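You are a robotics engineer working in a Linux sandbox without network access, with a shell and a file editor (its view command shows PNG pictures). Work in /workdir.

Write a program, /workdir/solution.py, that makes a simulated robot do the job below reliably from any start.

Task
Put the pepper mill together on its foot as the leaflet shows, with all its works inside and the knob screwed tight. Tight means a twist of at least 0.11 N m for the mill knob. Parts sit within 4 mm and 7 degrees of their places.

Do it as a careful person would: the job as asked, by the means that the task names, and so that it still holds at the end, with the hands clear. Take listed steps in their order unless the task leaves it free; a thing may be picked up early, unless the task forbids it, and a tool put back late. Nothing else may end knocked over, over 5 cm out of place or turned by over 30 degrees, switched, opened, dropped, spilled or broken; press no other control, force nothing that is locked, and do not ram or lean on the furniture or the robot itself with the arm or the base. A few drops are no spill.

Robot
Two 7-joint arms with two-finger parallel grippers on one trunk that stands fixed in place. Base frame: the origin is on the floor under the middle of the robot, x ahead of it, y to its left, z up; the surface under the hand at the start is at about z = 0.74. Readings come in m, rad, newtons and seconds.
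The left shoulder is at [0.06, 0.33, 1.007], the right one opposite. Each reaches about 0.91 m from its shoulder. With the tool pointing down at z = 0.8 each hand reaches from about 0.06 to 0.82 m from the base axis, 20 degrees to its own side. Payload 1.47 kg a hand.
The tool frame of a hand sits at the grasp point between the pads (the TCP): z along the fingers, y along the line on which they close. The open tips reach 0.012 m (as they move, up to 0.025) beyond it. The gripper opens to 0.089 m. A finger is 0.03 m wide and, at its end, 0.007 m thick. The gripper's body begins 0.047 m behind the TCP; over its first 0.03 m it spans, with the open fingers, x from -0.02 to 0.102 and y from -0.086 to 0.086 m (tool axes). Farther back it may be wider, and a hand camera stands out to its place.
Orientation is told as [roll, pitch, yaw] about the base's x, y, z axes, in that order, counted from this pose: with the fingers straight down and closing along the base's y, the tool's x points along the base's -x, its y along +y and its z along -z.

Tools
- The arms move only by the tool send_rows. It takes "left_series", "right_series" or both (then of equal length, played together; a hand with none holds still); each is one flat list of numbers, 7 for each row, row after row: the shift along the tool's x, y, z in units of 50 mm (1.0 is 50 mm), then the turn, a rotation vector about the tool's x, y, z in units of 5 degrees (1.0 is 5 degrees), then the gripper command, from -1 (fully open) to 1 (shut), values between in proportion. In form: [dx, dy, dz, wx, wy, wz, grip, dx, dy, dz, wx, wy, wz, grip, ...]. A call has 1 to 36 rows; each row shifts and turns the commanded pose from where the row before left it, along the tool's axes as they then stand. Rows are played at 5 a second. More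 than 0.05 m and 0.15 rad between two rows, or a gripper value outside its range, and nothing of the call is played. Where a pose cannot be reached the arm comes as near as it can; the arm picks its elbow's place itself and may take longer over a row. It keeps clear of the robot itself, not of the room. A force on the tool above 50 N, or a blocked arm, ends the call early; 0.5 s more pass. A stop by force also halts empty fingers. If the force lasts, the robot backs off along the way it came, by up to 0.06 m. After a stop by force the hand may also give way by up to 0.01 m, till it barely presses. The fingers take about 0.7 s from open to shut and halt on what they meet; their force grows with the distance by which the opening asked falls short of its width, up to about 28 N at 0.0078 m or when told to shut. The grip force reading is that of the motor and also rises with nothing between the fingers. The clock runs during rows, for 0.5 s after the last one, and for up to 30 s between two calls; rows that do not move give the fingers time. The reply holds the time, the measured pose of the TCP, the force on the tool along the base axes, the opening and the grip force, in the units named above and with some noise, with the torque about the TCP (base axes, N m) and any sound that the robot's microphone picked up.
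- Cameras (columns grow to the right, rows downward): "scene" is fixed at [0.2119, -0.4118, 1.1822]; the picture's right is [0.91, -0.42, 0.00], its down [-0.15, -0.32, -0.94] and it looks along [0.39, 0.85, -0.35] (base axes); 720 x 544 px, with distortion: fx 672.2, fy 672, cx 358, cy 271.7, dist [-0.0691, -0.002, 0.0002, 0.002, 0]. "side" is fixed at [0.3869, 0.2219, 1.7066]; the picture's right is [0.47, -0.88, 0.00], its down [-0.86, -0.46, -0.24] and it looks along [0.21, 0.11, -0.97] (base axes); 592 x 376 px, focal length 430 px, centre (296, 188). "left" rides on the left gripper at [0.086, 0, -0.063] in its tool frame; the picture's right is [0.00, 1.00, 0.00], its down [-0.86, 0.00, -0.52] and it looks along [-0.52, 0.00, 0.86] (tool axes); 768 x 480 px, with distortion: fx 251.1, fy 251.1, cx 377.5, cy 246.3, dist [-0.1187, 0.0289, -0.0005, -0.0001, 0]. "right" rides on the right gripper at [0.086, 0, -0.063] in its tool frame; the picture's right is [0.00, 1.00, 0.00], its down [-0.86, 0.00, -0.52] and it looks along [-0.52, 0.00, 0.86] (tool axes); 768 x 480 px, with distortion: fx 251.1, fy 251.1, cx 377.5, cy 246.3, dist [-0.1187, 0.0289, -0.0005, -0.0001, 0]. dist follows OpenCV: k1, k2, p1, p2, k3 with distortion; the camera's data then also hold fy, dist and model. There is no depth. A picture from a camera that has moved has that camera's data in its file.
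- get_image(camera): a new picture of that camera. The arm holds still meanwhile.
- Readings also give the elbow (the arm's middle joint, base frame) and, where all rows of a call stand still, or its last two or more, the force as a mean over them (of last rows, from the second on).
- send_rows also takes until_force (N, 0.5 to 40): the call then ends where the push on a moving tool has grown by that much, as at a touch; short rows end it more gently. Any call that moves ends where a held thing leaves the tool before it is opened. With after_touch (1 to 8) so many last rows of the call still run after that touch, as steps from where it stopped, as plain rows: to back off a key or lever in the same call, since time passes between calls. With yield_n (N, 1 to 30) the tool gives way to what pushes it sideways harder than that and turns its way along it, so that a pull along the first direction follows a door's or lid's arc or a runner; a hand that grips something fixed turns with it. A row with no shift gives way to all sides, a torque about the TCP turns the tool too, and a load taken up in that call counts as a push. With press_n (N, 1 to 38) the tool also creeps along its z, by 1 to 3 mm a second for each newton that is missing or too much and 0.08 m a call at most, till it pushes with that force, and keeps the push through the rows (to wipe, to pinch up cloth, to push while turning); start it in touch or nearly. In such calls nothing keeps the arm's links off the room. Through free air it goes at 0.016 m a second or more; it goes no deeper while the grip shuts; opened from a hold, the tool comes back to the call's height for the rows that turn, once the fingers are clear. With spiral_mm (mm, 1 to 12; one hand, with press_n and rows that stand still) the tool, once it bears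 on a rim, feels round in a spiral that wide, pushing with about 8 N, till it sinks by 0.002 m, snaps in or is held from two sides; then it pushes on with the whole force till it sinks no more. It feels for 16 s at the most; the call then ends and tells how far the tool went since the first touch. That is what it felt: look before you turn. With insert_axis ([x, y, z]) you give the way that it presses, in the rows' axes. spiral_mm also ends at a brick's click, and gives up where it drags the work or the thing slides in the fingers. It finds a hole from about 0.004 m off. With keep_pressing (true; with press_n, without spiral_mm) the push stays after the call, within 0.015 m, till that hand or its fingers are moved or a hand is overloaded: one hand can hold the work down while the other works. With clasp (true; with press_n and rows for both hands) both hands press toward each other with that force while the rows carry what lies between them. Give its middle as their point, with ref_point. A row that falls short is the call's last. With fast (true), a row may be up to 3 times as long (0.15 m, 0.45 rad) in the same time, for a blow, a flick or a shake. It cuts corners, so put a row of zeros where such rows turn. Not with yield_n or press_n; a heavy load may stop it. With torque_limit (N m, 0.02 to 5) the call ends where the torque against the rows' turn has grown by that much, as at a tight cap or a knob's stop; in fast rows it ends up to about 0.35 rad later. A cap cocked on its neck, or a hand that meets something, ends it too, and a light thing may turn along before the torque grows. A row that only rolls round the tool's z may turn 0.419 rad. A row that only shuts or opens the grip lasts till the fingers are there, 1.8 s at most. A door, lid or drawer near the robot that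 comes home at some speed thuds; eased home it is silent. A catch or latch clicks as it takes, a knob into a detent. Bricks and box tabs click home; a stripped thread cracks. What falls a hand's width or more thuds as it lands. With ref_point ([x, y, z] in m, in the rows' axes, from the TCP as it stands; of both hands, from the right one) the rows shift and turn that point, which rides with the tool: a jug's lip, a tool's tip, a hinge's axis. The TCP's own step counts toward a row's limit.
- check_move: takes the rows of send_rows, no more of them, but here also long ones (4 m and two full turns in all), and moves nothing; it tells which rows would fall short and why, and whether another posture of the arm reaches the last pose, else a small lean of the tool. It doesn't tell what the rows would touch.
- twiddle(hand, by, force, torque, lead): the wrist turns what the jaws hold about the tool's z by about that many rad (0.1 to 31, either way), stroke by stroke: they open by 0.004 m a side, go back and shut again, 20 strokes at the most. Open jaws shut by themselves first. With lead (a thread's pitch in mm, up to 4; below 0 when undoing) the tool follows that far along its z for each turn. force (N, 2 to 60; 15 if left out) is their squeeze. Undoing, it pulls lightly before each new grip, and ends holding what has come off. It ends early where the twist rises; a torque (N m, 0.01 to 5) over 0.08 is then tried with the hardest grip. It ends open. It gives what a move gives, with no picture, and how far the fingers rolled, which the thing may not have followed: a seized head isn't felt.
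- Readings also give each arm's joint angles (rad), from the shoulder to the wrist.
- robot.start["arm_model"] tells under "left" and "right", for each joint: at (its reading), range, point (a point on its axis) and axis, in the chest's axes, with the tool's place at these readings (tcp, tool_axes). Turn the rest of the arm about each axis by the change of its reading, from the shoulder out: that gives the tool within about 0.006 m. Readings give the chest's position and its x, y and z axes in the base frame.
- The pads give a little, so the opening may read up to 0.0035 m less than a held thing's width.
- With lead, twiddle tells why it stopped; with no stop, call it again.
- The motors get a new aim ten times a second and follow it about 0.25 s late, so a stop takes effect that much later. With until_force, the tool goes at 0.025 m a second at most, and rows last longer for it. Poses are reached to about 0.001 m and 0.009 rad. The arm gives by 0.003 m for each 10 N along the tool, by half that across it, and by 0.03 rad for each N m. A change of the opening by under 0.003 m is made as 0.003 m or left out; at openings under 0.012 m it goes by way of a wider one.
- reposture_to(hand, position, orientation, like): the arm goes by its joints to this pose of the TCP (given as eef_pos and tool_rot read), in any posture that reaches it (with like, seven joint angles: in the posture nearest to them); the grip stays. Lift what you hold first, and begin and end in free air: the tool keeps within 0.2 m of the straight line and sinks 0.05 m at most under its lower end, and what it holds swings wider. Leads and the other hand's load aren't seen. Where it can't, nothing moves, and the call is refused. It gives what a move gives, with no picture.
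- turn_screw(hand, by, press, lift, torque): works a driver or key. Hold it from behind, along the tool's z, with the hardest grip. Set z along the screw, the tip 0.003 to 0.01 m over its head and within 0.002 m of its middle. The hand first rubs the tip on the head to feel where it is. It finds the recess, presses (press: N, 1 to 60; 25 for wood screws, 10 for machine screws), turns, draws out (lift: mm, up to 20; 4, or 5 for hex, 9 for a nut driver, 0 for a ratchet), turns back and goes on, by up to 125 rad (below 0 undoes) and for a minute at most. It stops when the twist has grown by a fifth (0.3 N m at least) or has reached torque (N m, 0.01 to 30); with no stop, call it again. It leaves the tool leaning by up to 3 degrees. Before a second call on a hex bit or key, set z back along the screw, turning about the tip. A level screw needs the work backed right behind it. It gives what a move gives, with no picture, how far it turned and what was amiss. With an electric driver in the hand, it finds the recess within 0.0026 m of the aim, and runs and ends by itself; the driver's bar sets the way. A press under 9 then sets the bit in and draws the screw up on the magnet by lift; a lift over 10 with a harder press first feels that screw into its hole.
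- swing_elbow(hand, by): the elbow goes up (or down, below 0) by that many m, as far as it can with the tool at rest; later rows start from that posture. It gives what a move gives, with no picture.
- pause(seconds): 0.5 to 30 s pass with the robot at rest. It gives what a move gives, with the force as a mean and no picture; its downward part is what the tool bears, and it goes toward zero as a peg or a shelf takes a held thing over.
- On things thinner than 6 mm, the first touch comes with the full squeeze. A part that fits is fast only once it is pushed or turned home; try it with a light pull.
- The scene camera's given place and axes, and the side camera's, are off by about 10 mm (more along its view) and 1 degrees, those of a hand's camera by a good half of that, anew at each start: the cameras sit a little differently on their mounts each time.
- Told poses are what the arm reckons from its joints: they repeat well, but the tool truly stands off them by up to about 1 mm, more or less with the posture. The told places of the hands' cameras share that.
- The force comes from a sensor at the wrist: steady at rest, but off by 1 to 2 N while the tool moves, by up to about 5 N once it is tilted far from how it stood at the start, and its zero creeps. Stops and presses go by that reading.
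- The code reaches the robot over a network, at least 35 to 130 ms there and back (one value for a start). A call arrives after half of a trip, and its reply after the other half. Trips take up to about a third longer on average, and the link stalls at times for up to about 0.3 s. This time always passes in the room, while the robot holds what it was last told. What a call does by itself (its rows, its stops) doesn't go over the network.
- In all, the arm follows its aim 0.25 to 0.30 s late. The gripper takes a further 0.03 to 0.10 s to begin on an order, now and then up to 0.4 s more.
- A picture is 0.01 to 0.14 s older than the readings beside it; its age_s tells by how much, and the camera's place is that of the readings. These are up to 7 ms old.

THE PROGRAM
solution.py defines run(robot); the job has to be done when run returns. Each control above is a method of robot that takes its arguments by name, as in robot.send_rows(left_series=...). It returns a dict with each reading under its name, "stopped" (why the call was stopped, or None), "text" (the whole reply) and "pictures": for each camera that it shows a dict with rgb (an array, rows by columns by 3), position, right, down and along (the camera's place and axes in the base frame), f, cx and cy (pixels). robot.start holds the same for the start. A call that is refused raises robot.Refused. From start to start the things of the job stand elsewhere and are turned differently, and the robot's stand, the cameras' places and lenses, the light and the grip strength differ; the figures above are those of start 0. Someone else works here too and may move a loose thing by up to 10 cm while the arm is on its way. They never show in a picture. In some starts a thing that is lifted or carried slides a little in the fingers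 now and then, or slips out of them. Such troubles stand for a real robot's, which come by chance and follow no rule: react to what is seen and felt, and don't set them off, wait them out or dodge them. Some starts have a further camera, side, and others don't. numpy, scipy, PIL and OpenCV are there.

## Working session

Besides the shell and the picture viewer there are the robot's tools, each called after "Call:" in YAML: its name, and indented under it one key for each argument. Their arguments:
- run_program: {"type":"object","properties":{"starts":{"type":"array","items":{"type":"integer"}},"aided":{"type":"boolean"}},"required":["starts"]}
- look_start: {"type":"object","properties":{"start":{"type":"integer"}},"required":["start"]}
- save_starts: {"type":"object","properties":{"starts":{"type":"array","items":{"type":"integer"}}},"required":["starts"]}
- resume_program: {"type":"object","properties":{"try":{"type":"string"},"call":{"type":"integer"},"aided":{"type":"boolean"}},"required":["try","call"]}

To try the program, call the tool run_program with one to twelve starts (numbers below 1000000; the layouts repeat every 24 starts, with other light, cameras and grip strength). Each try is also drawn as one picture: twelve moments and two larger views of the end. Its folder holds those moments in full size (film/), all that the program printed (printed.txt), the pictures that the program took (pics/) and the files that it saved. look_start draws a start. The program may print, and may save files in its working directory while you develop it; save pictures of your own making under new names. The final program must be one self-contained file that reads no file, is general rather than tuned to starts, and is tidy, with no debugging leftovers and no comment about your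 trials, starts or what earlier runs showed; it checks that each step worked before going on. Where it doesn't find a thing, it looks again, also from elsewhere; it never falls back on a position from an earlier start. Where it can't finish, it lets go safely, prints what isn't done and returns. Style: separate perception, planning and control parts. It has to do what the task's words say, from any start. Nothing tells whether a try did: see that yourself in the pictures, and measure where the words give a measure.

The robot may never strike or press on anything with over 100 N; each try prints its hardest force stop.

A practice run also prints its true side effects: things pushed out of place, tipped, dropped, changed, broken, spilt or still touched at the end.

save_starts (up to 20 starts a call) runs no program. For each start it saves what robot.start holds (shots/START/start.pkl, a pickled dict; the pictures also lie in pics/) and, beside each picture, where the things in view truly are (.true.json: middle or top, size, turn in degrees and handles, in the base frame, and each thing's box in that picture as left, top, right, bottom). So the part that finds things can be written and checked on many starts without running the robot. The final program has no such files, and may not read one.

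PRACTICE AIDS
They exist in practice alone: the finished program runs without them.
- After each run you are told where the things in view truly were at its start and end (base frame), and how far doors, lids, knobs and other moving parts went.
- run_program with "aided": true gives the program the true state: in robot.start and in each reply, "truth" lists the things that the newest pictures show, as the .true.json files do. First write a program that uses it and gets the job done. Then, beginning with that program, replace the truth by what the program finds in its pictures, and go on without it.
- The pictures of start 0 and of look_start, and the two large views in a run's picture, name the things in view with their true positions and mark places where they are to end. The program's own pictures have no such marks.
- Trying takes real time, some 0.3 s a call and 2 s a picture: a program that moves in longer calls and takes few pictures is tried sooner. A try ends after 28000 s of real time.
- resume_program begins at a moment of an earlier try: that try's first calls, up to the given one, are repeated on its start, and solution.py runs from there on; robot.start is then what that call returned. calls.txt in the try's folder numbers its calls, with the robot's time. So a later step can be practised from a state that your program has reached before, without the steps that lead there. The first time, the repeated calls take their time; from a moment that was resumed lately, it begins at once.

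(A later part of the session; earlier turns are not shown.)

```bash
cd /workdir; cat dev/src/10_perception.py
```

```text
# ======================================================================================
# Perception
# ======================================================================================

def sample(image, pixels):
    """An image's values at (column, row) places; zero outside of it."""
    flat = np.reshape(pixels, (-1, 2)).astype(np.float32)
    grid = np.vstack([flat, np.zeros((1024 - len(flat) % 1024, 2), np.float32)]).reshape(-1, 1024, 2)
    values = cv2.remap(image, grid, None, cv2.INTER_LINEAR).reshape(-1, *image.shape[2:])
    return values[:len(flat)].reshape(np.shape(pixels)[:-1] + image.shape[2:])


def chroma(tones):
    return tones - tones.mean(-1, keepdims=True)


class Setting:
    """What all pictures share: how the camera truly sits on its mount, and the bench's height and tint."""

    def __init__(self):
        self.mount, self.bench, self.tint = np.zeros(6), 0.74, None


class View:
    """A picture from the hand's camera, with the place of the hand that took it."""

    def __init__(self, picture, setting, tcp, tool, gap):
        self.rgb, self.setting, self.tcp, self.tool, self.gap = picture['rgb'], setting, tcp, tool, gap
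        self.told_eye = np.array(picture['position'], float)
        self.told_axes = Rotation.from_matrix(np.array([picture[k] for k in ('right', 'down', 'along')]).T).as_matrix()
        self.lens = np.array([[picture['f'], 0, picture['cx']],
                              [0, picture.get('fy', picture['f']), picture['cy']], [0, 0, 1]])
        self.distortion = np.array(picture.get('dist', np.zeros(5)), float)
        self.remount(setting.mount)

    def remount(self, mount):
        self.eye = self.told_eye + self.told_axes @ mount[:3]
        self.axes = self.told_axes @ turn(mount[3:])
        self.__dict__.pop('clear', None)

    def project(self, points):
        local = (points - self.eye) @ self.axes
        x, y = np.moveaxis(local[..., :2] / np.maximum(local[..., 2:], 1e-6), -1, 0)
        k1, k2, p1, p2, k3 = self.distortion
        square = np.minimum(x * x + y * y, 4.0)
        gain = 1 + square * (k1 + square * (k2 + square * k3))
        bent = np.stack([x * gain + 2 * p1 * x * y + p2 * (square + 2 * x * x),
                         y * gain + 2 * p2 * x * y + p1 * (square + 2 * y * y)], -1)
        return np.clip(bent * self.lens.diagonal()[:2] + self.lens[:2, 2], -9999, 9999)

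    def onto_level(self, pixels, height):
        """Where the rays through pixels meet a level plane."""
        flat = cv2.undistortPointsIter(np.reshape(pixels, (-1, 1, 2)).astype(float), self.lens, self.distortion,
                                       None, None, (cv2.TERM_CRITERIA_COUNT, 20, 0))[:, 0]
        rays = np.c_[flat, np.ones(len(flat))] @ self.axes.T
        return self.eye + rays * (height - self.eye[2]) / np.minimum(rays[:, 2:], -1e-6)

    @cached_property
    def clear(self):
        """1 where the picture shows the room, 0 on its rim and where the hand is in the way."""
        mask = np.zeros(self.rgb.shape[:2], np.float32)
        mask[4:-4, 4:-4] = 1
        inner, tip = self.gap / 2, fingertip(self.gap)
        boxes = [((-0.015, 0.015), (inner, inner + 0.008), (-0.05, tip)),
                 ((-0.015, 0.015), (inner, inner + 0.016), (-0.05, tip - 0.01)),
                 ((-0.018, 0.018), (inner, inner + 0.044), (-0.07, tip - 0.04)),
                 ((-0.024, 0.024), (0, 0.06), (-0.07, -0.045))]
        for box, side in itertools.product(boxes, (-1, 1)):
            corners = np.array(list(itertools.product(*box))) * [1, side, 1] @ self.tool.T + self.tcp
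            cv2.fillConvexPoly(mask, cv2.convexHull(self.project(corners).round().astype(np.int32)), 0)
        return cv2.erode(mask, np.ones((7, 7)))

    def shows(self, points, others=()):
        seen = sample(self.clear, self.project(points)) > 0.5
        for other in others:
            seen[seen] = ~other.hides(points[seen], self.eye)
        return seen

    @cached_property
    def tone(self):
        return np.log(cv2.GaussianBlur(self.rgb.astype(np.float32), (0, 0), 0.7) + 12)

    @cached_property
    def gradients(self):
        across, down = (cv2.Sobel(self.tone, cv2.CV_32F, *order, scale=1 / 8) for order in ((1, 0), (0, 1)))
        return np.dstack([(across * across).mean(2), (across * down).mean(2), (down * down).mean(2)])

    @cached_property
    def bare(self):
        """1 where the picture shows bare bench: its tint, and no edge."""
        tinted = np.linalg.norm(chroma(cv2.GaussianBlur(self.tone, (0, 0), 0.8)) - self.setting.tint, axis=2) < 0.035
        smooth = cv2.GaussianBlur(self.gradients[..., 0] + self.gradients[..., 2], (0, 0), 0.8) < 0.04 ** 2
        return (tinted & smooth).astype(np.float32)

    @cached_property
    def bench_tone(self):
        bare = self.tone[::4, ::4][self.bare[::4, ::4] > 0]
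        return self.setting.tint + np.median(bare if len(bare) else self.tone)

    def edge(self, pixels, normals):
        """Strength of the edges at pixels, as far as they run across the given normals."""
        xx, xy, yy = np.moveaxis(sample(self.gradients, pixels), -1, 0)
        x, y = np.moveaxis(normals, -1, 0)
        return np.sqrt(np.maximum((x * x - y * y) * (xx - yy) + 4 * x * y * xy, 0))


def outline(view, body, others=()):
    """The visible edges of a body: their points, their pixels and their normals in the picture."""
    spacing = 2 * np.linalg.norm(body.middle - view.eye) / view.lens[0, 0]
    points, tangents = body.shape.contour((view.eye - body.base) @ body.axes, spacing)
    points, tangents = points @ body.axes.T + body.base, tangents @ body.axes.T
    seen = view.shows(points, (body, *others))
    points, tangents = points[seen], tangents[seen]
    pixels = view.project(points)
    return points, pixels, unit((view.project(points + 1e-4 * tangents) - pixels)[:, ::-1] * [1, -1])


def pixel_shifts(view, body, points, moves):
    """How far each of a body's points goes in the picture with each of the moves."""
    flow = moves[:, None, :3] + np.cross(moves[:, None, 3:], points - body.middle)
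    return (view.project(points + 0.01 * flow) - view.project(points)) / 0.01


def nearest_edges(view, pixels, normals, width):
    """The distance along each normal to the picture's edge, and how distinct that edge is."""
    steps = np.arange(-3, 3.01, 0.25)
    strength = view.edge(pixels[:, None] + normals[:, None] * steps[:, None], normals[:, None])
    strength = ndimage.gaussian_filter1d(strength, 1.2, axis=1, mode='nearest')
    inner = strength[:, 1:-1]
    peak = (inner > strength[:, :-2]) & (inner >= strength[:, 2:])
    best, rows = (inner * peak * np.exp(-0.5 * (steps[1:-1] / width) ** 2)).argmax(1), np.arange(len(pixels))
    low, top, high = (strength[rows, best + k] for k in range(3))
    vertex = np.clip((low - high) / np.minimum(2 * (low - 2 * top + high), -1e-9), -0.5, 0.5)
    return steps[best + 1] + 0.25 * vertex, peak[rows, best] * top ** 2 / (top ** 2 + 0.025 ** 2)


def align(views, body, moves, others=()):
    """Moves a body by up to each of the twists until its outline lies on the pictures' edges.

    Returns the body and the share of its outline that the pictures bear out.
    """
    moves = np.array(moves, float)
    traces = [(view, *outline(view, body, others)) for view in views]
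    traces = [(view, pixels, normals, pixel_shifts(view, body, points, moves))
              for view, points, pixels, normals in traces if len(points) >= 12]
    if not traces:
        return body, 0.0
    travel = np.max([np.linalg.norm(shifts, axis=2).mean(1) for *_, shifts in traces], 0)
    travel *= min(1, (3000 / np.prod(2 * travel + 2)) ** (1 / len(moves)))
    grid = np.array(list(itertools.product(*[np.linspace(-1, 1, 2 * int(count) + 3) for count in travel])))
    score = np.zeros(len(grid))
    for view, pixels, normals, shifts in traces:
        some = np.linspace(0, len(pixels) - 1, min(len(pixels), 150)).astype(int)
        strength = view.edge(pixels[some] + np.tensordot(grid, shifts[:, some], 1), normals[some])
        score += (strength / (strength + 0.05)).sum(1)
    total = grid[np.argmax(score)]
    body = body.moved(total @ moves)
    for width in (1.5, 1.0, 0.8):
        terms = []
        for view, *_ in traces:
            points, pixels, normals = outline(view, body, others)
            terms.append(np.vstack([*nearest_edges(view, pixels, normals, width),
                                    (pixel_shifts(view, body, points, moves) * normals).sum(2)]))
        terms, step = np.hstack(terms), np.zeros(len(moves))
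        gaps, weights, slopes = terms[0], terms[1], terms[2:]
        for _ in range(4):
            trust = weights * np.exp(-0.5 * ((gaps - step @ slopes) / width) ** 2)
            step = np.linalg.solve(slopes * trust @ slopes.T + np.eye(len(moves)), slopes * trust @ gaps - total)
        total, body = total + step, body.moved(step @ moves)
    return body, float(trust.sum() / max(len(trust), 12))


def slides(reach, *directions):
    return [np.r_[reach * np.asarray(direction), 0, 0, 0] for direction in directions or np.eye(3)[:2]]


def skin(view, body, others=()):
    """The pixels of the body's visible surface, and how much of the picture each stands for."""
    points, normals = body.shape.surface
    points = points @ body.axes.T + body.base
    facing = (normals @ body.axes.T * unit(view.eye - points)).sum(1)
    seen = facing > 0.1
    seen[seen] = view.shows(points[seen], (body, *others))
    return view.project(points[seen]), facing[seen]


def colour_of(views, body, others=()):
    """A body's mean tone, counted from the bench's, and the share of it that isn't bare bench."""
    total, weight = np.zeros(4), 1e-9
    for view in views:
        pixels, weights = skin(view, body, others)
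        total += weights @ np.c_[sample(view.tone, pixels) - view.bench_tone, 1 - sample(view.bare, pixels)]
        weight += weights.sum()
    return total[:3] / weight, total[3] / weight


def bench_grid(cell):
    """The middles of level cells over all of the bench that the arms reach."""
    x, y = np.meshgrid(*(np.arange(low, high, cell) for low, high in BENCH_SPAN), indexing='ij')
    return np.stack([x, y, 0 * x], -1)


def bench_tint(views):
    points = bench_grid(0.01).reshape(-1, 3) + views[0].setting.bench * UP
    below = [points[np.linalg.norm(points - view.eye, axis=1) < 0.4] for view in views]
    tones = [sample(view.tone, view.project(near[view.shows(near)])) for view, near in zip(views, below)]
    return np.median(chroma(np.vstack(tones)), 0)


def heaps(views):
    """Where something stands on the bench: the middle and radius of each round patch that no view shows bare."""
    cell = 1.5 * MM
    points = bench_grid(cell) + (views[0].setting.bench + 5 * MM) * UP
    seen, bare = np.zeros((2, *points.shape[:2]))
    for view in views:
        pixels = view.project(points)
        clear = sample(view.clear, pixels) * (np.linalg.norm(points - view.eye, axis=2) < 0.5)
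        seen, bare = seen + clear, bare + clear * sample(view.bare, pixels)
    open_bench = bare > np.maximum(0.25 * seen, 0.5)
    labels, _ = ndimage.label(open_bench)
    open_bench &= np.bincount(labels.ravel())[labels] * cell ** 2 > 0.04 ** 2
    depth = ndimage.gaussian_filter(ndimage.distance_transform_edt(~open_bench) * cell, 1)
    peaks = (depth == ndimage.maximum_filter(depth, 13)) & (depth > 3 * MM) & (depth < 0.04) & (seen > 0.5)
    found = []
    for point, radius in sorted(zip(points[peaks], depth[peaks]), key=lambda heap: -heap[1]):
        if all(np.linalg.norm(point - other) > other_radius for other, other_radius in found):
            found.append((point, radius))
    return found


def colour_misfit(part, colour):
    """0 for a colour that is just the part's, 1 for one that is as far off as light can make it."""
    if part.colour is None:
        return 0.0
    offset = colour - part.colour
    spread = 0.05 + 0.15 * np.linalg.norm(chroma(np.array(part.colour)))
    return (offset.mean() / 0.45) ** 2 + (np.linalg.norm(chroma(offset)) / spread) ** 2


def judged(views, part, body, moves, others=()):
    """A body aligned with the pictures, and how much it then looks like the part, at best 1."""
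    body, support = align(views, body, moves, others)
    colour, filled = colour_of(views, body, others)
    return body, support * filled - 0.2 * colour_misfit(part, colour)


def standing(part, point, setting):
    return Body(part.shape, np.r_[point[:2], setting.bench + part.shape.height / 2])


def nearest_views(views, point):
    showing = [view for view in views if view.shows(point[None])[0] and np.linalg.norm(view.eye - point) < 0.5]
    return sorted(showing, key=lambda view: np.linalg.norm(view.eye - point))[:4]


def find_standing(views, parts):
    """The parts that stand on the bench, each with its body; no two are given the same place."""
    places = heaps(views)
    likeness, bodies = np.zeros((len(places), len(parts))), {}
    for row, (point, radius) in enumerate(places):
        near = nearest_views(views, point)
        for column, part in enumerate(parts):
            body = standing(part, point, views[0].setting)
            sized = abs(radius - part.shape.radius - 1.5 * MM) < 4.5 * MM
            if near and sized and colour_misfit(part, colour_of(near, body)[0]) < 3:
                bodies[row, column], likeness[row, column] = judged(
                    near, part, body, slides(3 * MM + part.shape.height / 12))
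    pairs = zip(*linear_sum_assignment(np.maximum(likeness, 0), maximize=True))
    return {parts[column]: bodies[row, column] for row, column in pairs if likeness[row, column] > 0.2}


def calibrate(views, setting):
    """Finds the bench's tint and height and the camera's true mount from the parts in several views."""
    setting.tint = bench_tint(views)
    parts = [part for part in PARTS if part not in (FOOT, KNOB)]
    seen = [(view, part, body) for view in views for part, body in find_standing([view], parts).items()]
    parts = [part for part in parts if sum(part is other for _, other, _ in seen) >= 2]
    seen = [(view, parts.index(part), body.middle) for view, part, body in seen if part in parts]
    if len(seen) < 12:
        raise Trouble('too few parts are in sight to check the camera on')
    places = [np.median([middle[:2] for _, other, middle in seen if other == index], 0) for index in range(len(parts))]
    sightings = [(view, index, view.project(middle)) for view, index, middle in seen]
    guess, bench = np.r_[setting.mount, setting.bench, np.ravel(places)], setting.bench

    def middle_of(index, values):
        return np.r_[values[7 + 2 * index:9 + 2 * index], values[6] + parts[index].shape.height / 2]

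    def errors(values):
        for view in views:
            view.remount(values[:6])
        misses = [view.project(middle_of(index, values)) - pixel for view, index, pixel in sightings]
        return np.r_[np.ravel(misses), (values[6] - bench) / 0.003, values[:6] / 0.05]

    for scale in (3.0, 0.8, 0.4):
        guess = least_squares(errors, guess, loss='cauchy', f_scale=scale, x_scale=MM).x
        miss = np.median(np.abs(errors(guess)))
        if scale == 3.0:
            continue
        setting.mount, setting.bench, sightings = guess[:6], guess[6], []
        for view, (index, part) in itertools.product(views, enumerate(parts)):
            body = Body(part.shape, middle_of(index, guess))
            if nearest_views([view], body.middle):
                body, likeness = judged([view], part, body, slides(2 * MM))
                if likeness > 0.4:
                    sightings.append((view, index, view.project(body.middle)))
    if miss > 0.6:
        raise Trouble('the pictures of the bench do not agree with each other')


def bench_relief(views, bodies):
    """Which cells are bench, and how high things other than the given bodies may stand on each."""
    points = bench_grid(CELL) + (views[0].setting.bench + CELL / 2) * UP
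    levels = np.arange(0, 0.33, CELL)
    free = np.zeros((len(levels), *points.shape[:2]), bool)
    for view in views:
        lit = np.abs(view.tone.mean(2) - view.bench_tone.mean()) < 0.6
        labels, _ = ndimage.label(ndimage.binary_opening((view.bare * view.clear > 0) & lit, iterations=2))
        wide = (labels > 0) & (np.bincount(labels.ravel())[labels] > 3000)
        wide = ndimage.binary_dilation(wide, iterations=2).astype(np.float32)
        for layer, level in zip(free, levels):
            layer |= sample(wide, view.project(points + level * UP)) > 0.5
    heights = np.cumprod(~free, 0).sum(0) * CELL
    labels, _ = ndimage.label(free[0])
    cells = np.argwhere(labels == np.argmax(np.bincount(labels[labels > 0])))
    top = cv2.fillConvexPoly(np.zeros(heights.shape, np.uint8), cv2.convexHull(cells[:, ::-1].astype(np.int32)), 1) > 0
    inside = ndimage.binary_erosion(top, iterations=2, border_value=1)
    heights[(np.cumsum(inside, 0) == 0) & (inside.any(0) | (points[..., 0] < points[top][:, 0].min()))] = 0
    for body in bodies:
        heights[np.linalg.norm((points - body.middle)[..., :2], axis=2) < body.shape.radius + 14 * MM] = 0
    return top, ndimage.grey_opening(heights, 2)
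```

```bash
cd /workdir; cat dev/src/15_scene.py dev/src/20_planning.py
```

```text
class Scene:
    """Where the parts are believed to be. The body under FOOT is the mill as far as it is built."""

    def __init__(self):
        self.setting, self.fitted, self.bodies = Setting(), [], {}

    @property
    def foot_base(self):
        return self.bodies[FOOT].base

    def others(self, *parts):
        return [body for part, body in self.bodies.items() if part not in parts]

    def mill_at(self, base):
        shape = mill_shape(self.fitted)
        return Body(shape, base + shape.height / 2 * UP)

    def figure(self, part):
        """What to look for: a mill that has parts on it is of no one colour."""
        return replace(FOOT, shape=mill_shape(self.fitted), colour=None) if part is FOOT and self.fitted else part

    def add_to_mill(self, part):
        self.fitted.append(part)
        self.bodies[FOOT] = self.mill_at(self.foot_base)

    def find_all(self, views, held=None):
        """Finds anew all that should stand on the bench, and returns the parts that it misses."""
        if self.setting.tint is None:
            calibrate(views, self.setting)
        wanted = {self.figure(part): part for part in PARTS if part not in (*self.fitted, held)}
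        self.bodies = {wanted[figure]: body for figure, body in find_standing(views, list(wanted)).items()}
        return [part for part in wanted.values() if part not in self.bodies]

    def locate(self, part, views, moves, hiding=()):
        """Measures a part again, near to where it should be."""
        others = [*self.others(part), *hiding]
        body, support = align(views, self.bodies[part], moves, others)
        if support < 0.25 or colour_misfit(self.figure(part), colour_of(views, body, others)[0]) > 4:
            raise Trouble(f'the {part.name} is not where it was')
        self.bodies[part] = body
        return body

# ======================================================================================
# Planning
# ======================================================================================

LEAST_CLEARANCE = 4 * MM
JAW_ROOM = 16 * MM
ANY_LEAN = (0, SLANT, 20 * DEG, -20 * DEG, -40 * DEG)
FIRST_TURN = 280 * DEG
# Where to try a part that does not slide on at once, from where it was aimed.
PROBES = np.vstack([np.zeros(3), 2.2 * MM * heading(np.arange(6) * 60 * DEG)])
# Spheres that cover the forearm: how far back from the wrist, how far to the side, and the radius.
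FOREARM = ((0.27, 0, 0.068), (0.21, 0, 0.066), (0.15, 0, 0.058), (0.10, 0.025, 0.058), (0.05, 0.04, 0.058),
           (0, 0.04, 0.058))


class Kinematics:
    """Foresees an arm's joints along paths, many at a time."""

    def __init__(self, start, side):
        model, chest = start['arm_model'][side], np.array(start['chest axes']).T
        self.rest, self.limits = np.array(model['at']), np.array(model['range'])
        self.points = np.array(model['point']) @ chest.T + start['chest position']
        self.directions = unit(np.array(model['axis']) @ chest.T)
        self.tcp = chest @ model['tcp'] + start['chest position']
        self.tool = Rotation.from_matrix(chest @ np.array(model['tool_axes']).T).as_matrix()
        self.crosses = np.cross(np.eye(3), self.directions[:, None])
        self.shoulder = self.points[0]

    def chain(self, joints):
        """A point on each joint's axis and its direction, the TCP and the tool's axes."""
        spin, shift = np.tile(np.eye(3), (len(joints), 1, 1)), np.zeros((len(joints), 3))
        points, directions = np.empty((2, len(joints), 7, 3))
        for index, cross in enumerate(self.crosses):
            points[:, index], directions[:, index] = spin @ self.points[index] + shift, spin @ self.directions[index]
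            angle = (joints[:, index] - self.rest[index])[:, None, None]
            spin = spin @ (np.eye(3) + np.sin(angle) * cross + (1 - np.cos(angle)) * (cross @ cross))
            shift = points[:, index] - spin @ self.points[index]
        return points, directions, spin @ self.tcp + shift, spin @ self.tool

    def towards(self, joints, poses):
        """The least change of the joints that brings the tool to poses nearby, and how far it misses them."""
        wanted = tool_axes(poses)
        for _ in range(3):
            points, directions, tcp, axes = self.chain(joints)
            error = np.c_[poses[:, :3] - tcp, 0.15 * np.cross(axes, wanted, axis=1).sum(2)]
            slopes = np.concatenate([np.cross(directions, tcp[:, None] - points), 0.3 * directions], 2)
            pull = np.linalg.solve(slopes.transpose(0, 2, 1) @ slopes + 2e-4 * np.eye(6), error[..., None])
            joints = np.clip(joints + (slopes @ pull)[..., 0], *self.limits.T)
        return joints, np.linalg.norm(error, axis=1)

    def follow(self, joints, paths):
        """For each pose of each path: the joints, how far they are from any limit, and spheres that cover the arm."""
        joints, track, misses = np.broadcast_to(joints, (len(paths), 7)), [], []
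        for poses in paths.transpose(1, 0, 2):
            joints, miss = self.towards(joints, poses)
            track.append(joints)
            misses.append(miss)
        track, misses = np.stack(track, 1), np.stack(misses, 1)
        to_limit = np.minimum(track - self.limits[:, 0], self.limits[:, 1] - track).min(2) - 0.05
        ease = np.min([to_limit, track[..., 3] - 0.55, np.abs(track[..., 5]) - 0.25, 1 - misses / 0.002], 0)
        points, directions, _, _ = self.chain(track.reshape(-1, 7))
        elbow, wrist, forearm, across = points[:, 3], points[:, 5], directions[:, 4], directions[:, 5]
        forearm = forearm * np.sign((forearm * (wrist - elbow)).sum(1, keepdims=True))
        covers = [(elbow, 0.08), (wrist, 0.058), (points[:, 6], 0.05), ((wrist + points[:, 6]) / 2, 0.055)]
        covers += [(wrist - back * forearm - side * across, radius) for back, side, radius in FOREARM]
        spheres = np.stack([np.c_[centre, np.full(len(centre), radius)] for centre, radius in covers], 1)
        return track, ease, spheres.reshape(*paths.shape[:2], -1, 4)

    def postures(self, pose):
        """Unlike sets of joint angles that all reach a pose."""
        joints = np.random.default_rng(0).uniform(*(0.9 * self.limits.T), (150, 7))
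        for _ in range(12):
            joints, miss = self.towards(joints, np.tile(pose, (len(joints), 1)))
        found = []
        for posture in joints[(miss < 0.001) & (self.chain(joints)[0][:, 3, 2] > self.shoulder[2] + 0.05)]:
            if all(np.abs(posture - other).max() > 0.3 for other in found):
                found.append(posture)
        return np.array(found).reshape(-1, 7)

    def within_reach(self, poses):
        """Poses drawn level towards the shoulder where the wrist would be too far from it."""
        wrist = poses[:, :3] - 0.247 * tool_axes(poses)[:, :, 2] - self.shoulder
        far, most = np.hypot(*wrist[:, :2].T), np.sqrt(np.maximum(0.7 ** 2 - wrist[:, 2] ** 2, 0))
        return poses - np.c_[wrist[:, :2] * np.maximum(1 - most / far, 0)[:, None], np.zeros((len(poses), 3))]

    def bearing(self, point):
        return np.arctan2(*(point - self.shoulder)[1::-1])

    def yaws(self, point):
        """The yaws that the wrist allows over a point."""
        return self.bearing(point) - np.arange(5, 360, 10) * DEG


def hand_spheres(gap, held=None):
    """Spheres (x, y, z, radius) in the tool's frame that cover the hand, and those of its fingers and load."""
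    hand = [(0, y, -70, 24) for y in (-28, 0, 28)] + [(0, y, z, 38) for y in (-14, 14) for z in (-110, -140)]
    hand += [(0, 0, -180, 46), (0, 0, -220, 46), (-36, 0, -99, 26), (50, 0, -110, 9), (68, 0, -99, 9)]
    hand += [(92, y, -81, 18) for y in (-8, 8)]
    inner, tip, fingers = gap / 2 / MM, fingertip(gap) / MM, []
    for side in (-1, 1):
        hand += [(0, side * (inner + 22), -62, 20), (0, side * (inner + 10), -38, 17)]
        fingers += [(x, side * (inner + 3.5), tip - 4, 4.5) for x in (-11, -4, 4, 11)]
        fingers += [(x, side * (inner + 6), tip - z, 7) for x in (-9, 0, 9) for z in (15, 27, 39)]
    fingers = np.array(fingers) * MM
    if held:
        points = held.shape.surface[0][::12] @ held.axes.T + held.base
        fingers = np.vstack([fingers, np.c_[points, np.full(len(points), 3 * MM)]])
    return np.array(hand) * MM, fingers


def carried(spheres, poses):
    centres = spheres[:, :3] @ np.swapaxes(tool_axes(poses), -1, -2) + poses[..., None, :3]
    return np.concatenate([centres, np.broadcast_to(spheres[:, 3:], (*centres.shape[:-1], 1))], -1)


def posts(body):
    """Upright cylinders (radius, height), standing on the bench, that cover a body."""
    if abs(body.axis[2]) < 0.9:
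        return [(np.hypot(body.shape.radius, body.shape.height / 2), 2 * body.shape.radius)]
    corners = body.shape.start
    return [corners[(corners[:, 0] > low) & (corners[:, 0] <= high)].max(0)
            for low, high in ((0, 4 * MM), (4 * MM, 18 * MM), (18 * MM, 1))
            if ((corners[:, 0] > low) & (corners[:, 0] <= high)).any()]


class Room:
    """The distance to the nearest thing on the bench, for every place over it."""

    def __init__(self, bench, top, heights):
        self.bench, self.top = bench, top
        self.cells, self.levels = bench_grid(CELL), np.arange(0, 0.45, CELL)
        self.fixed = ndimage.distance_transform_edt(self.levels >= heights[..., None]).astype(np.float32) * CELL
        self.before_edge = np.maximum(ndimage.distance_transform_edt(~top & (heights == 0)) - 0.5, 0) * CELL

    def field(self, bodies):
        distance = self.fixed.copy()
        for body in bodies:
            level = np.linalg.norm((self.cells - body.middle)[..., :2], axis=2)
            near = level < 0.16
            for radius, height in posts(body):
                distance[near] = np.minimum(distance[near], np.hypot(np.maximum(level[near] - radius, 0)[:, None],
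                                                                     np.maximum(self.levels - height, 0)))
        return distance

    def gaps(self, field, spheres):
        index = (spheres[..., :3] - self.cells[0, 0] - self.bench * UP) / CELL
        return ndimage.map_coordinates(field, np.moveaxis(index, -1, 0), order=1, mode='nearest') - spheres[..., 3]

    def clearance(self, field, spheres, fingers=None):
        """The least gap to any thing; all but the fingers also keep off the bench itself."""
        index = np.moveaxis(spheres[..., :2] - self.cells[0, 0, :2], -1, 0) / CELL
        before_edge = ndimage.map_coordinates(self.before_edge, index, order=1, mode='nearest')
        to_bench = np.hypot(before_edge, np.maximum(spheres[..., 2] - self.bench, 0)) - spheres[..., 3]
        least = np.minimum(self.gaps(field, spheres), to_bench + np.clip(to_bench, 0, 0.01)).min(-1)
        return least if fingers is None else np.minimum(least, self.gaps(field, fingers).min(-1))

    def spots(self, bodies, to_things, to_edge):
        """Places on the bench at least so far from all things and from its edge, and how much room each has."""
        space = self.field(bodies)[..., 0]
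        free = (space >= to_things) & (ndimage.distance_transform_edt(self.top) * CELL >= to_edge)
        free[:, 1::2] = False
        return self.cells[free] + self.bench * UP, space[free]


def dense(waypoints, step=0.02):
    """Poses along straight lines, close enough together to be played as rows."""
    poses = [waypoints[0][None]]
    for start, goal in zip(waypoints, waypoints[1:]):
        way = goal - start
        count = int(np.ceil(max(np.linalg.norm(way[:3]), 0.2 * np.hypot(*way[3:])) / step - 1e-9))
        poses.append(np.linspace(start, goal, max(count, 1) + 1)[1:])
    return np.vstack(poses)


def padded(paths):
    length = max(map(len, paths))
    return np.array([np.vstack([path, np.tile(path[-1], (length - len(path), 1))]) for path in paths])


@dataclass
class Goal:
    """Poses to pass at the end of a route, close to the work, and what it costs to choose them."""
    poses: list
    cost: float = 0.0
    detail: object = None


@dataclass
class Plan:
    goal: Goal
    route: np.ndarray
    posture: np.ndarray
    cost: float


class Planner:
    """Chooses among goals, and finds a way there on which arm, hand and load touch nothing."""

    def __init__(self, kinematics, room):
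        self.kinematics, self.room = kinematics, room

    def routes(self, start, end):
        yield dense([start, end])
        for height in self.room.bench + np.array([0.07, 0.13, 0.24]):
            up, over = (np.r_[pose[:2], max(pose[2], height), pose[3:]] for pose in (start, end))
            route = dense([start, up, over, end])
            route = np.vstack([route[:1], self.kinematics.within_reach(route[1:-1]), route[-1:]])
            yield route if np.abs(np.diff(route, axis=0)).max(initial=0) < 0.1 else dense(route)

    def open_goals(self, goals, field, hand, fingers):
        """The goals at which the hand alone is clear and not far out of reach."""
        if not goals:
            return []
        poses = padded([dense(goal.poses) for goal in goals])
        clearance = self.room.clearance(field, carried(hand, poses), carried(fingers, poses)).min(1)
        flat = poses.reshape(-1, 5)
        excess = np.abs(self.kinematics.within_reach(flat) - flat).reshape(len(goals), -1).max(1)
        return [goal for goal, free in zip(goals, (clearance > LEAST_CLEARANCE) & (excess < 0.03)) if free]

    def plan(self, pose, postures, goals, bodies, work, gap, held=None):
        """The best plan from a pose in any of the postures, or None.

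        The route keeps clear of the bodies and of the work; the goal's own poses only of the bodies.
        """
        near_field, far_field = self.room.field(bodies), self.room.field([*bodies, *work])
        hand, fingers = hand_spheres(gap, held)
        options = [(goal, route, posture) for goal in self.open_goals(goals, near_field, hand, fingers)
                   for route in self.routes(pose, goal.poses[0]) for posture in postures]
        plans = []
        for first in range(0, len(options), 200):
            goals, routes, starts = zip(*options[first:first + 200])
            approach, close = padded(routes), padded([dense(goal.poses) for goal in goals])
            paths, split = np.concatenate([approach, close], 1), approach.shape[1]
            track, ease, arm = self.kinematics.follow(np.array(starts), paths)
            spheres, tips = np.concatenate([arm, carried(hand, paths)], 2), carried(fingers, paths)
            on_way = self.room.clearance(far_field, spheres[:, :split], tips[:, :split])
            at_work = self.room.clearance(near_field, spheres[:, split:], tips[:, split:]).min(1)
            leaving = np.maximum(1 - np.arange(paths.shape[1]) / 4, 0)
            on_way = (on_way + np.maximum(0.02 - on_way[:, :1], 0) * leaving[:split]).min(1)
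            ease = (ease + np.maximum(0.1 - ease[:, :1], 0) * leaving).min(1)
            elbow_low = np.maximum(self.kinematics.shoulder[2] + 0.15 - arm[:, -1, 0, 2], 0)
            costs = (np.maximum(1 - on_way / 0.03, 0) ** 2 * 4 + np.maximum(1 - at_work / 0.025, 0) ** 2 * 4
                     + np.maximum(1 - ease / 0.3, 0) ** 2 * 3 + elbow_low * 5)
            for index in np.flatnonzero((np.minimum(on_way, at_work) > LEAST_CLEARANCE) & (ease > 0)):
                cost = costs[index] + goals[index].cost + 0.01 * len(routes[index])
                plans.append(Plan(goals[index], routes[index][1:], starts[index], cost))
        return min(plans, key=lambda plan: plan.cost, default=None)


def grasp_pose(part, body, lean, yaw):
    """The pose at which the fingers' lowest edge stands on the part's axis, at the part's grip height."""
    inward = FINGER_HALF_WIDTH / 2 if part is FOOT else FINGER_HALF_WIDTH
    pinch = np.array([np.sign(lean) * inward, 0, fingertip(part.grip_width)])
    return pose_placing(pinch, body.base + part.grip_height * UP, lean, yaw)


def grasp_goals(kinematics, part, body, leans):
    goals = []
    for (rank, lean), yaw in itertools.product(enumerate(leans), kinematics.yaws(body.middle)):
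        grasp = grasp_pose(part, body, lean, yaw)
        goals.append(Goal([shifted(grasp, up=body.shape.height - part.grip_height + 0.045), grasp], 0.4 * rank))
    return goals


def upright_pose(held, base, yaw):
    """The pose at which a held body stands upright with its underside at a place."""
    return pose_placing(held.base, base, np.arctan2(-held.axis[0], -held.axis[2]), yaw)


def threading_goals(kinematics, part, held, foot_base):
    goals = []
    for yaw in kinematics.yaws(foot_base):
        over = upright_pose(held, foot_base + (SHAFT_TOP + 0.025) * UP, yaw)
        seated = upright_pose(held, foot_base + part.seat * UP, yaw)
        goals.append(Goal([shifted(over, back=0.025 * np.sin(over[3])), over, seated, withdrawn(seated)]))
    return goals


def withdrawn(pose):
    """Where the open hand goes from a part that it has set on the shaft."""
    return shifted(pose, up=0.07) if abs(pose[3]) < 15 * DEG else shifted(pose, up=0.02, back=0.06)


def setting_down_goals(kinematics, held, spots):
    return [Goal([shifted(pose, up=0.03), pose, shifted(pose, up=0.06)], 0.05 * rank, spot)
            for rank, spot in enumerate(spots)
            for pose in (upright_pose(held, spot, yaw) for yaw in kinematics.yaws(spot)[1::3])]


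def holding_goals(kinematics, foot_base):
    """Poses in which the other hand takes the foot from the side, nearly level and with its camera on top."""
    goals = []
    for yaw in kinematics.bearing(foot_base) - np.pi + np.arange(-50, 31, 8) * DEG:
        hold = pose_placing(np.array([0, 0, 0.008]), foot_base + 0.024 * UP, -80 * DEG, yaw)
        goals.append(Goal([shifted(hold, back=-0.09, up=0.03), shifted(hold, back=-0.05), hold]))
    return goals


def mill_site(worker, holder, pose, joints, foot, loose):
    """Where the mill should stand so that both hands reach it and it is in the way of no grasp."""
    room = worker.room
    sites = np.vstack([foot.base, room.spots(loose.values(), 0.05, 0.052)[0]])
    from_worker, from_holder = (np.hypot(*(sites - arm.kinematics.shoulder)[:, :2].T) for arm in (worker, holder))
    cost = 0.5 * (np.arange(len(sites)) > 0) + np.linalg.norm(sites - foot.base, axis=1)
    cost[(np.abs(from_worker - 0.53) > 0.11) | (np.abs(from_holder - 0.66) > 0.13)] = np.inf
    hand, _ = hand_spheres(WIDEST_GAP)
    for index in np.flatnonzero(cost < np.inf):
        holds = np.array([goal.poses[-1] for goal in holding_goals(holder.kinematics, sites[index])])
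        ways = np.clip(room.clearance(room.fixed, carried(hand, holds)) / 0.012, 0, 1).sum()
        cost[index] += 8 / ways ** 2 if ways > 2 else np.inf
    left = list(loose)
    for part in loose:
        left.remove(part)
        field, (hand, fingers) = room.field(loose[other] for other in left), hand_spheres(part.grip_width + JAW_ROOM)
        goals = worker.open_goals(grasp_goals(worker.kinematics, part, loose[part], {*part.leans, SLANT}), field, hand, fingers)
        if not goals:
            continue
        paths = padded([np.vstack([worker.kinematics.within_reach(dense([pose, goal.poses[0]])), goal.poses])
                        for goal in goals])
        _, ease, arm = worker.kinematics.follow(joints, paths)
        spheres = np.concatenate([arm[:, -1], carried(hand, paths[:, -1])], 1)
        spheres = spheres[(ease[:, -1] > 0.05) & (room.clearance(field, spheres) > LEAST_CLEARANCE)]
        level = np.linalg.norm(spheres[None, :, :, :2] - sites[:, None, None, :2], axis=3) - FOOT.shape.radius
        gaps = np.hypot(np.maximum(level, 0), np.maximum(spheres[..., 2] - room.bench - SHAFT_TOP, 0)) - spheres[..., 3]
        cost += 4 / (1 + np.clip(gaps.min(2) / 0.03, 0, 1).sum(1)) ** 2
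    order = np.argsort(cost)
    return sites[order[cost[order] < np.inf][:6]]


def knob_goals(kinematics, part, held, foot_base):
    """Like threading, at the yaws from which the wrist has room for the knob's first turn."""
    goals = []
    for yaw in kinematics.yaws(foot_base)[:5]:
        over, on = (upright_pose(held, foot_base + (SHAFT_TOP + rise) * UP, yaw) for rise in (0.025, 0))
        goals.append(Goal([over, on, upright_pose(held, foot_base + SHAFT_TOP * UP, yaw - FIRST_TURN)]))
    return goals


def resting_places(planner, part, bodies, old):
    """Roomy places, away from an old one, from which a part can be taken the way it is needed."""
    spots, space = planner.room.spots(bodies, part.shape.radius + 0.025, part.shape.radius + 0.03)
    reach, way = (np.hypot(*(spots - point)[:, :2].T) for point in (planner.kinematics.shoulder, old.middle))
    score = np.minimum(space, 0.09) - np.maximum(np.abs(reach - 0.54) - 0.08, 0) - 0.1 * way - (way < 0.08)
    field, (hand, fingers), chosen = planner.room.field(bodies), hand_spheres(part.grip_width + JAW_ROOM), []
    for spot in spots[np.argsort(-score)[:400]]:
        if len(chosen) < 5 and all(np.linalg.norm(spot - other) > 0.03 for other in chosen):
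            goals = grasp_goals(planner.kinematics, part, Body(part.shape, spot + part.shape.height / 2 * UP), part.leans)
            if len(planner.open_goals(goals, field, hand, fingers)) >= 6:
                chosen.append(spot)
    return chosen
```

```bash
cd /workdir; cat dev/src/30_control.py dev/src/40_job.py
```

```text
# ======================================================================================
# Control
# ======================================================================================

class Arm:
    """One arm with its gripper and its camera.

    Its places are counted as its camera counts them, so that it meets what it has seen. Rows go on
    from the pose last commanded, the aim, which the measured pose follows to within a millimetre.
    """

    def __init__(self, robot, side):
        self.robot, self.side = robot, side
        self.pose, self.offset = np.zeros(5), np.zeros(3)
        self.read(robot.start, trust=1)
        self.command = 1 - 2 * min(self.gap, WIDEST_GAP) / WIDEST_GAP

    def read(self, reply, trust=0.0):
        """Takes in a reply's readings, and draws the aim towards the measured pose by the given share."""
        def reading(name):
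            return np.array(reply[f'{self.side}_{name}'], float)

        self.joints, self.gap = reading('joint angles'), float(reading('finger_gap'))
        self.force = reading('mean force' if f'{self.side}_mean force' in reply else 'contact_force')
        self.torque = reading('wrist_torque')
        self.axes = Rotation.from_euler('xyz', reading('tool_rot')).as_matrix() @ TOOL_DOWN
        yaw = np.arctan2(-self.axes[0, 1], self.axes[1, 1])
        lean = np.arctan2(self.axes[:, 2] @ heading(yaw), -self.axes[2, 2])
        self.pose = np.r_[reading('eef_pos') + self.offset, lean, self.pose[4] + wrapped(yaw - self.pose[4])]
        if trust == 1:
            self.aim, self.aim_axes = self.pose.copy(), self.axes
        else:
            self.aim = self.aim + trust * (self.pose - self.aim)
            self.aim_axes = turn(trust * Rotation.from_matrix(self.axes @ self.aim_axes.T).as_rotvec()) @ self.aim_axes

    def play(self, poses, **options):
        """One call with a row for each pose; returns why it stopped early, if it did."""
        poses = np.vstack([self.aim, poses, poses[-1], poses[-1]])
        axes = np.concatenate([self.aim_axes[None], tool_axes(poses[1:])])
        steps = np.einsum('nji,nj->ni', axes[:-1], np.diff(poses[:, :3], axis=0))
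        turns = Rotation.from_matrix(axes[:-1].transpose(0, 2, 1) @ axes[1:]).as_rotvec()
        rows = np.c_[steps / 0.05, turns / (5 * DEG), np.full(len(steps), self.command)]
        reply = self.robot.send_rows(**{f'{self.side}_series': rows.ravel().tolist()}, **options)
        stop = reply['stopped'] or ('out of reach' if 'out of reach' in reply['text'] else None)
        self.pose[4] = (poses[0, 4] + poses[-1, 4]) / 2
        self.aim, self.aim_axes = poses[-1], axes[-1]
        self.read(reply, trust=1 if stop or 'press_n' in options else 0.25)
        if stop and np.ptp(poses[:, [0, 1, 3, 4]], axis=0).max() < 2 * MM:
            self.aim, self.aim_axes = np.r_[poses[-1, :2], self.pose[2], poses[-1, 3:]], axes[-1]
        return stop

    def follow(self, poses, **options):
        for first in range(0, len(poses), 34):
            stop = self.play(poses[first:first + 34], **options)
            if stop:
                return stop
        return None

    def travel(self, poses):
        """Follows poses through free air."""
        stop = self.follow(poses)
        if stop:
            raise Trouble(f'the {self.side} hand did not get where it should: {stop}')

    def move(self, *waypoints, step=0.02):
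        self.travel(dense([self.aim, *waypoints], step)[1:])

    def feel(self, goal, force, step):
        """Goes straight towards a pose until it meets something; tells whether it did."""
        stop = self.follow(dense([self.aim, goal], step)[1:], until_force=force)
        if stop and 'as much as was asked' not in stop:
            raise Trouble(f'the {self.side} hand was stopped: {stop}')
        return bool(stop)

    def press(self, poses):
        """Follows poses while pressing lightly downwards."""
        stop = self.play(poses, press_n=2.5, insert_axis=(-UP @ self.aim_axes).tolist())
        if stop:
            raise Trouble(f'the {self.side} hand was stopped: {stop}')

    def stir(self):
        """Rubs what the hand holds in a small spiral on what it bears on, so that it drops in where it fits."""
        share = np.sqrt(np.arange(1, 32) / 31)
        spiral = np.vstack([share[:, None] * heading(5 * np.pi * share), [(-0.6, 0, 0), (-0.3, 0, 0), (0, 0, 0)]])
        self.press([shifted(self.aim, 3.2 * MM * point) for point in spiral])

    def open_to(self, gap):
        self.command = float(np.clip(1 - 2 * gap / WIDEST_GAP, -1, 1))
        self.read(self.robot.send_rows(**{f'{self.side}_series': [0.0] * 6 + [self.command]}))

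    def holds(self, width):
        return self.command == 1 and -3.5 * MM < self.gap - width < 2.5 * MM

    def reposture(self, pose, joints):
        orientation = Rotation.from_matrix(tool_axes(pose) @ TOOL_DOWN).as_euler('xyz')
        reply = self.robot.reposture_to(hand=self.side, position=(pose[:3] - self.offset).tolist(),
                                        orientation=orientation.tolist(), like=joints.tolist())
        self.pose[4] = pose[4]
        self.read(reply, trust=1)
        if reply['stopped']:
            raise Trouble(f'the {self.side} arm did not change its posture: {reply["stopped"]}')

    def twiddle(self, angle, torque):
        """Screws on what is between the jaws, stroke by stroke; returns why it stopped early, if it did."""
        reply = self.robot.twiddle(hand=self.side, by=angle, lead=THREAD_PITCH / MM, force=15, torque=torque)
        self.pose[4] += reply[f'{self.side}_joint angles'][6] - self.joints[6]
        self.read(reply, trust=1)
        self.command = 1 - 2 * self.gap / WIDEST_GAP
        return reply['stopped']

    def look(self, setting):
        picture = self.robot.get_image(camera=self.side)['pictures'][self.side]
        change = np.r_[picture['position'] - self.axes @ CAMERA_PLACE - self.pose[:3], 0, 0]
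        self.offset, self.pose, self.aim = self.offset + change[:3], self.pose + change, self.aim + change
        return View(picture, setting, self.pose[:3].copy(), self.axes, self.gap)


# ======================================================================================
# The job
# ======================================================================================

HELPER_PARK = np.array([0.36, -0.56, 1.05, 0, -60 * DEG])
HELPER_READY = np.array([0.52, -0.25, 1.02, -55 * DEG, -140 * DEG])
SURVEY = np.array([(0.64, 0.48, 1, 0, -30), (0.62, 0.42, 1, 25, -90), (0.63, 0.05, 1, 0, -70),
                   (0.62, 0.05, 1, -20, -160), (0.63, 0.28, 1, -20, -180), (0.61, 0.50, 1, -20, -200),
                   (0.62, 0.18, 1, 15, -270)]) * [1, 1, 1, DEG, DEG]


class Job:
    def __init__(self, robot):
        self.hand, self.helper = Arm(robot, 'left'), Arm(robot, 'right')
        self.kinematics, self.helper_kinematics = (Kinematics(robot.start, side) for side in ('left', 'right'))
        self.scene, self.room = Scene(), None
        self.part, self.load = None, None  # what the hand holds, and its body in the tool's frame

    def look(self):
        return self.hand.look(self.scene.setting)

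    def plan(self, goals, work=(), gap=None, without=()):
        return Planner(self.kinematics, self.room).plan(
            self.hand.aim, [self.hand.joints], goals, self.scene.others(*work, *without),
            [self.scene.bodies[part] for part in work], gap or self.hand.gap, self.load)

    def rise(self):
        """Lifts the hand over everything on the bench."""
        start = self.hand.aim
        if start[2] < SURVEY[0, 2] - 0.01:
            self.hand.travel(self.kinematics.within_reach(dense([start, np.r_[start[:2], SURVEY[0, 2], start[3:]]])[1:]))

    def survey(self):
        self.rise()
        views = []
        for pose in SURVEY:
            self.hand.travel(self.kinematics.within_reach(dense([self.hand.aim, pose], step=0.025)[1:]))
            views.append(self.look())
        missing = self.scene.find_all(views, self.part)
        self.room = Room(self.scene.setting.bench, *bench_relief(views, self.scene.others()))
        if missing:
            raise Trouble('not found: ' + ', '.join(part.name for part in missing))

    def grasp_plan(self, part, leans, without=()):
        goals = grasp_goals(self.kinematics, part, self.scene.bodies[part], leans)
        return self.plan(goals, [part], part.grip_width + JAW_ROOM, without)

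    def take(self, part, plan):
        hand, (over, grasp) = self.hand, plan.goal.poses
        hand.open_to(part.grip_width + JAW_ROOM)
        hand.travel(plan.route)
        views = [self.look()]
        grasp = grasp_pose(part, self.scene.locate(part, views, slides(5 * MM)), *grasp[3:])
        hand.move(np.r_[grasp[:2], over[2:]])
        if hand.feel(grasp, force=8, step=5 * MM):
            if hand.pose[2] > grasp[2] + 3 * MM:
                raise Trouble(f'the hand met something on its way down to the {part.name}')
            hand.move(shifted(hand.aim, up=1.5 * MM))
        views.append(self.look())
        body = self.scene.locate(part, views, slides(3 * MM) + slides(1.5 * MM, UP))
        hand.open_to(0)
        if not hand.holds(part.grip_width):
            hand.open_to(part.grip_width + JAW_ROOM)
            raise Trouble(f'what was between the fingers was not as wide as the {part.name}')
        view = self.look()
        body = body.moved(np.r_[hand.axes[:, 1] * ((hand.pose[:3] - body.middle) @ hand.axes[:, 1]), 0, 0, 0])
        body, _ = align([view], body, slides(2 * MM, hand.axes[:, 1]))
        del self.scene.bodies[part]
        self.part, self.load = part, body.in_tool(view.tcp, view.tool)
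        hand.move(shifted(hand.aim, up=0.03), step=0.01)

    def let_go(self):
        self.hand.open_to(self.hand.gap + JAW_ROOM)
        self.part, self.load = None, None

    def set_down(self, spots):
        hand, part = self.hand, self.part
        plan = self.plan(setting_down_goals(self.kinematics, self.load, spots))
        if not plan:
            raise Trouble(f'there is no place to put the {part.name} down')
        hand.travel(plan.route)
        _, down, away = plan.goal.poses
        hand.feel(shifted(down, up=8 * MM), force=3, step=5 * MM) or hand.feel(shifted(down, up=-4 * MM), force=3, step=MM)
        self.scene.bodies[part] = standing(self.scene.figure(part), plan.goal.detail, self.scene.setting)
        self.let_go()
        hand.move(away)

    def site_mill(self):
        planners = (Planner(kinematics, self.room) for kinematics in (self.kinematics, self.helper_kinematics))
        loose = {part: self.scene.bodies[part] for part in PARTS[1:] if part in self.scene.bodies}
        sites = mill_site(*planners, self.hand.aim, self.hand.joints, self.scene.bodies[FOOT], loose)
        if len(sites) and not np.allclose(sites[0], self.scene.foot_base):
            self.fetch(FOOT)
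            self.set_down(sites)

    def fetch(self, part):
        """Takes a part the way it is needed, first setting it or its neighbours elsewhere if that is not possible."""
        for _ in range(4):
            plan = self.grasp_plan(part, part.leans)
            if plan:
                return self.take(part, plan)
            self.make_way(part)
        raise Trouble(f'the hand cannot get at the {part.name}')

    def make_way(self, part):
        bodies = self.scene.bodies
        near = sorted((other for other in bodies if other not in (part, FOOT)),
                      key=lambda other: np.linalg.norm(bodies[other].middle - bodies[part].middle))[:4]
        blockers = (other for other in near if self.grasp_plan(part, ANY_LEAN, without=[other]))
        for mover in itertools.chain([part] * (part is not FOOT), blockers, near):
            plan = self.grasp_plan(mover, ANY_LEAN)
            if plan:
                spots = resting_places(Planner(self.kinematics, self.room), mover, self.scene.others(mover), bodies[part])
                self.take(mover, plan)
                return self.set_down(spots)
        raise Trouble(f'the hand cannot get at the {part.name}')

    def bring_over_shaft(self, goals):
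        plan = self.plan(goals(self.kinematics, self.part, self.load, self.scene.foot_base), [FOOT])
        if not plan:
            raise Trouble(f'the {self.part.name} cannot be brought over the shaft')
        self.hand.travel(plan.route)
        view = self.look()
        self.scene.locate(FOOT, [view], slides(5 * MM), [self.load.carried(view.tcp, view.tool)])
        return plan.goal.poses[0][4]

    def underside(self):
        return self.load.carried(self.hand.pose[:3], self.hand.axes).base[2] - self.scene.setting.bench

    def sink(self, goal):
        """Lowers the held part until it bears on something, slowly wherever it may."""
        hand, top = self.hand, max([35 * MM] + [part.seat + part.shape.height for part in self.scene.fitted])
        for height, step in ((SHAFT_TOP - 14 * MM, 0.6 * MM), (top + 5 * MM, 3 * MM), (goal, 0.6 * MM)):
            way = self.underside() - max(height, goal)
            if way > MM and hand.feel(shifted(hand.aim, up=-way), force=2.5 if step < MM else 5, step=step):
                return

    def lower_to_seat(self, yaw):
        hand, part = self.hand, self.part
        hand.move(upright_pose(self.load, self.scene.foot_base + (SHAFT_TOP + 0.02) * UP, yaw))
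        height = SHAFT_TOP + 4 * MM
        for offset in PROBES:
            hand.move(upright_pose(self.load, self.scene.foot_base + offset + height * UP, yaw), step=5 * MM)
            for _ in range(4):
                self.sink(part.seat - 6 * MM)
                height = self.underside()
                if height > part.seat + 3 * MM:
                    hand.stir()
                if not part.seat + 3 * MM < self.underside() < height - 2 * MM:
                    break
            view = self.look()
            self.scene.locate(FOOT, [view], slides(4 * MM), [self.load.carried(view.tcp, view.tool)])
            if self.underside() < part.seat + 3 * MM:
                return
            height = self.underside() + 3 * MM
            hand.move(shifted(hand.aim, up=3 * MM))
        raise Trouble(f'the {part.name} does not go down to its seat')

    def fit(self, part):
        self.fetch(part)
        self.lower_to_seat(self.bring_over_shaft(threading_goals))
        self.let_go()
        self.hand.move(withdrawn(self.hand.aim))
        self.scene.add_to_mill(part)
        self.scene.locate(FOOT, [self.look()], slides(4 * MM))

    def start_knob(self):
        hand = self.hand
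        self.fetch(KNOB)
        yaw = self.bring_over_shaft(knob_goals)
        centre = self.scene.foot_base
        hand.move(upright_pose(self.load, centre + (SHAFT_TOP + 0.02) * UP, yaw))
        for offset in PROBES:
            hand.move(upright_pose(self.load, centre + offset + (SHAFT_TOP + 4 * MM) * UP, yaw), step=5 * MM)
            hand.feel(shifted(hand.aim, up=-0.01), force=3, step=MM)
            base = self.load.carried(hand.aim[:3], hand.aim_axes).base
            turning = [upright_pose(self.load, base, angle) for angle in np.linspace(yaw, yaw - FIRST_TURN, 40)]
            hand.press(turning[1:18])
            hand.press([np.r_[pose[:2], hand.aim[2], pose[3:]] for pose in turning[18:]])
            hand.move(shifted(hand.aim, up=3 * MM), step=MM)
            lifting = hand.force[2]
            hand.move(shifted(hand.aim, up=-2 * MM), step=MM)
            self.let_go()
            hand.move(withdrawn(hand.aim))
            self.scene.add_to_mill(KNOB)
            return

    def hold_foot(self):
        helper, planner = self.helper, Planner(self.helper_kinematics, self.room)
        postures = [joints for joints in self.helper_kinematics.postures(HELPER_READY) if joints[5] > 0]
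        plan = planner.plan(HELPER_READY, postures, holding_goals(self.helper_kinematics, self.scene.foot_base),
                            [], [self.scene.bodies[FOOT]], WIDEST_GAP)
        if not plan:
            raise Trouble('the right hand cannot reach the foot')
        helper.reposture(HELPER_READY, plan.posture)
        helper.travel(plan.route)
        for pose in plan.goal.poses[1:]:
            if helper.feel(pose, force=6, step=5 * MM):
                raise Trouble('the right hand met something on its way to the foot')
        helper.open_to(0)
        return plan.goal.poses

    def tighten_knob(self):
        hand = self.hand
        way_in = self.hold_foot()
        mill = self.scene.locate(FOOT, [self.look()], slides(4 * MM))
        knob = Body(KNOB.shape, mill.base + (SHAFT_TOP - 2 * MM + KNOB.shape.height / 2) * UP)
        grasp = grasp_pose(KNOB, knob, 0, hand.aim[4])
        hand.move(shifted(grasp, up=0.03))
        hand.feel(grasp, force=6, step=5 * MM)
        for _ in range(4):
            stop = hand.twiddle(31, AIMED_TWIST)
            if stop:
                break
        hand.open_to(KNOB.grip_width + JAW_ROOM)
        hand.move(withdrawn(hand.aim))
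        self.helper.open_to(WIDEST_GAP)
        self.helper.move(*way_in[::-1], step=0.01)
        self.look()

    def work(self):
        self.survey()
        if not self.scene.fitted:
            self.site_mill()
        for part in STACK[len(self.scene.fitted):]:
            self.fit(part)
        self.start_knob()
        self.tighten_knob()


def run(robot):
    job = Job(robot)
    job.helper.move(HELPER_PARK, step=0.03)
    for _ in range(3):
        try:
            return job.work()
        except Trouble as trouble:
            print(trouble)
            if job.part:
                return
```

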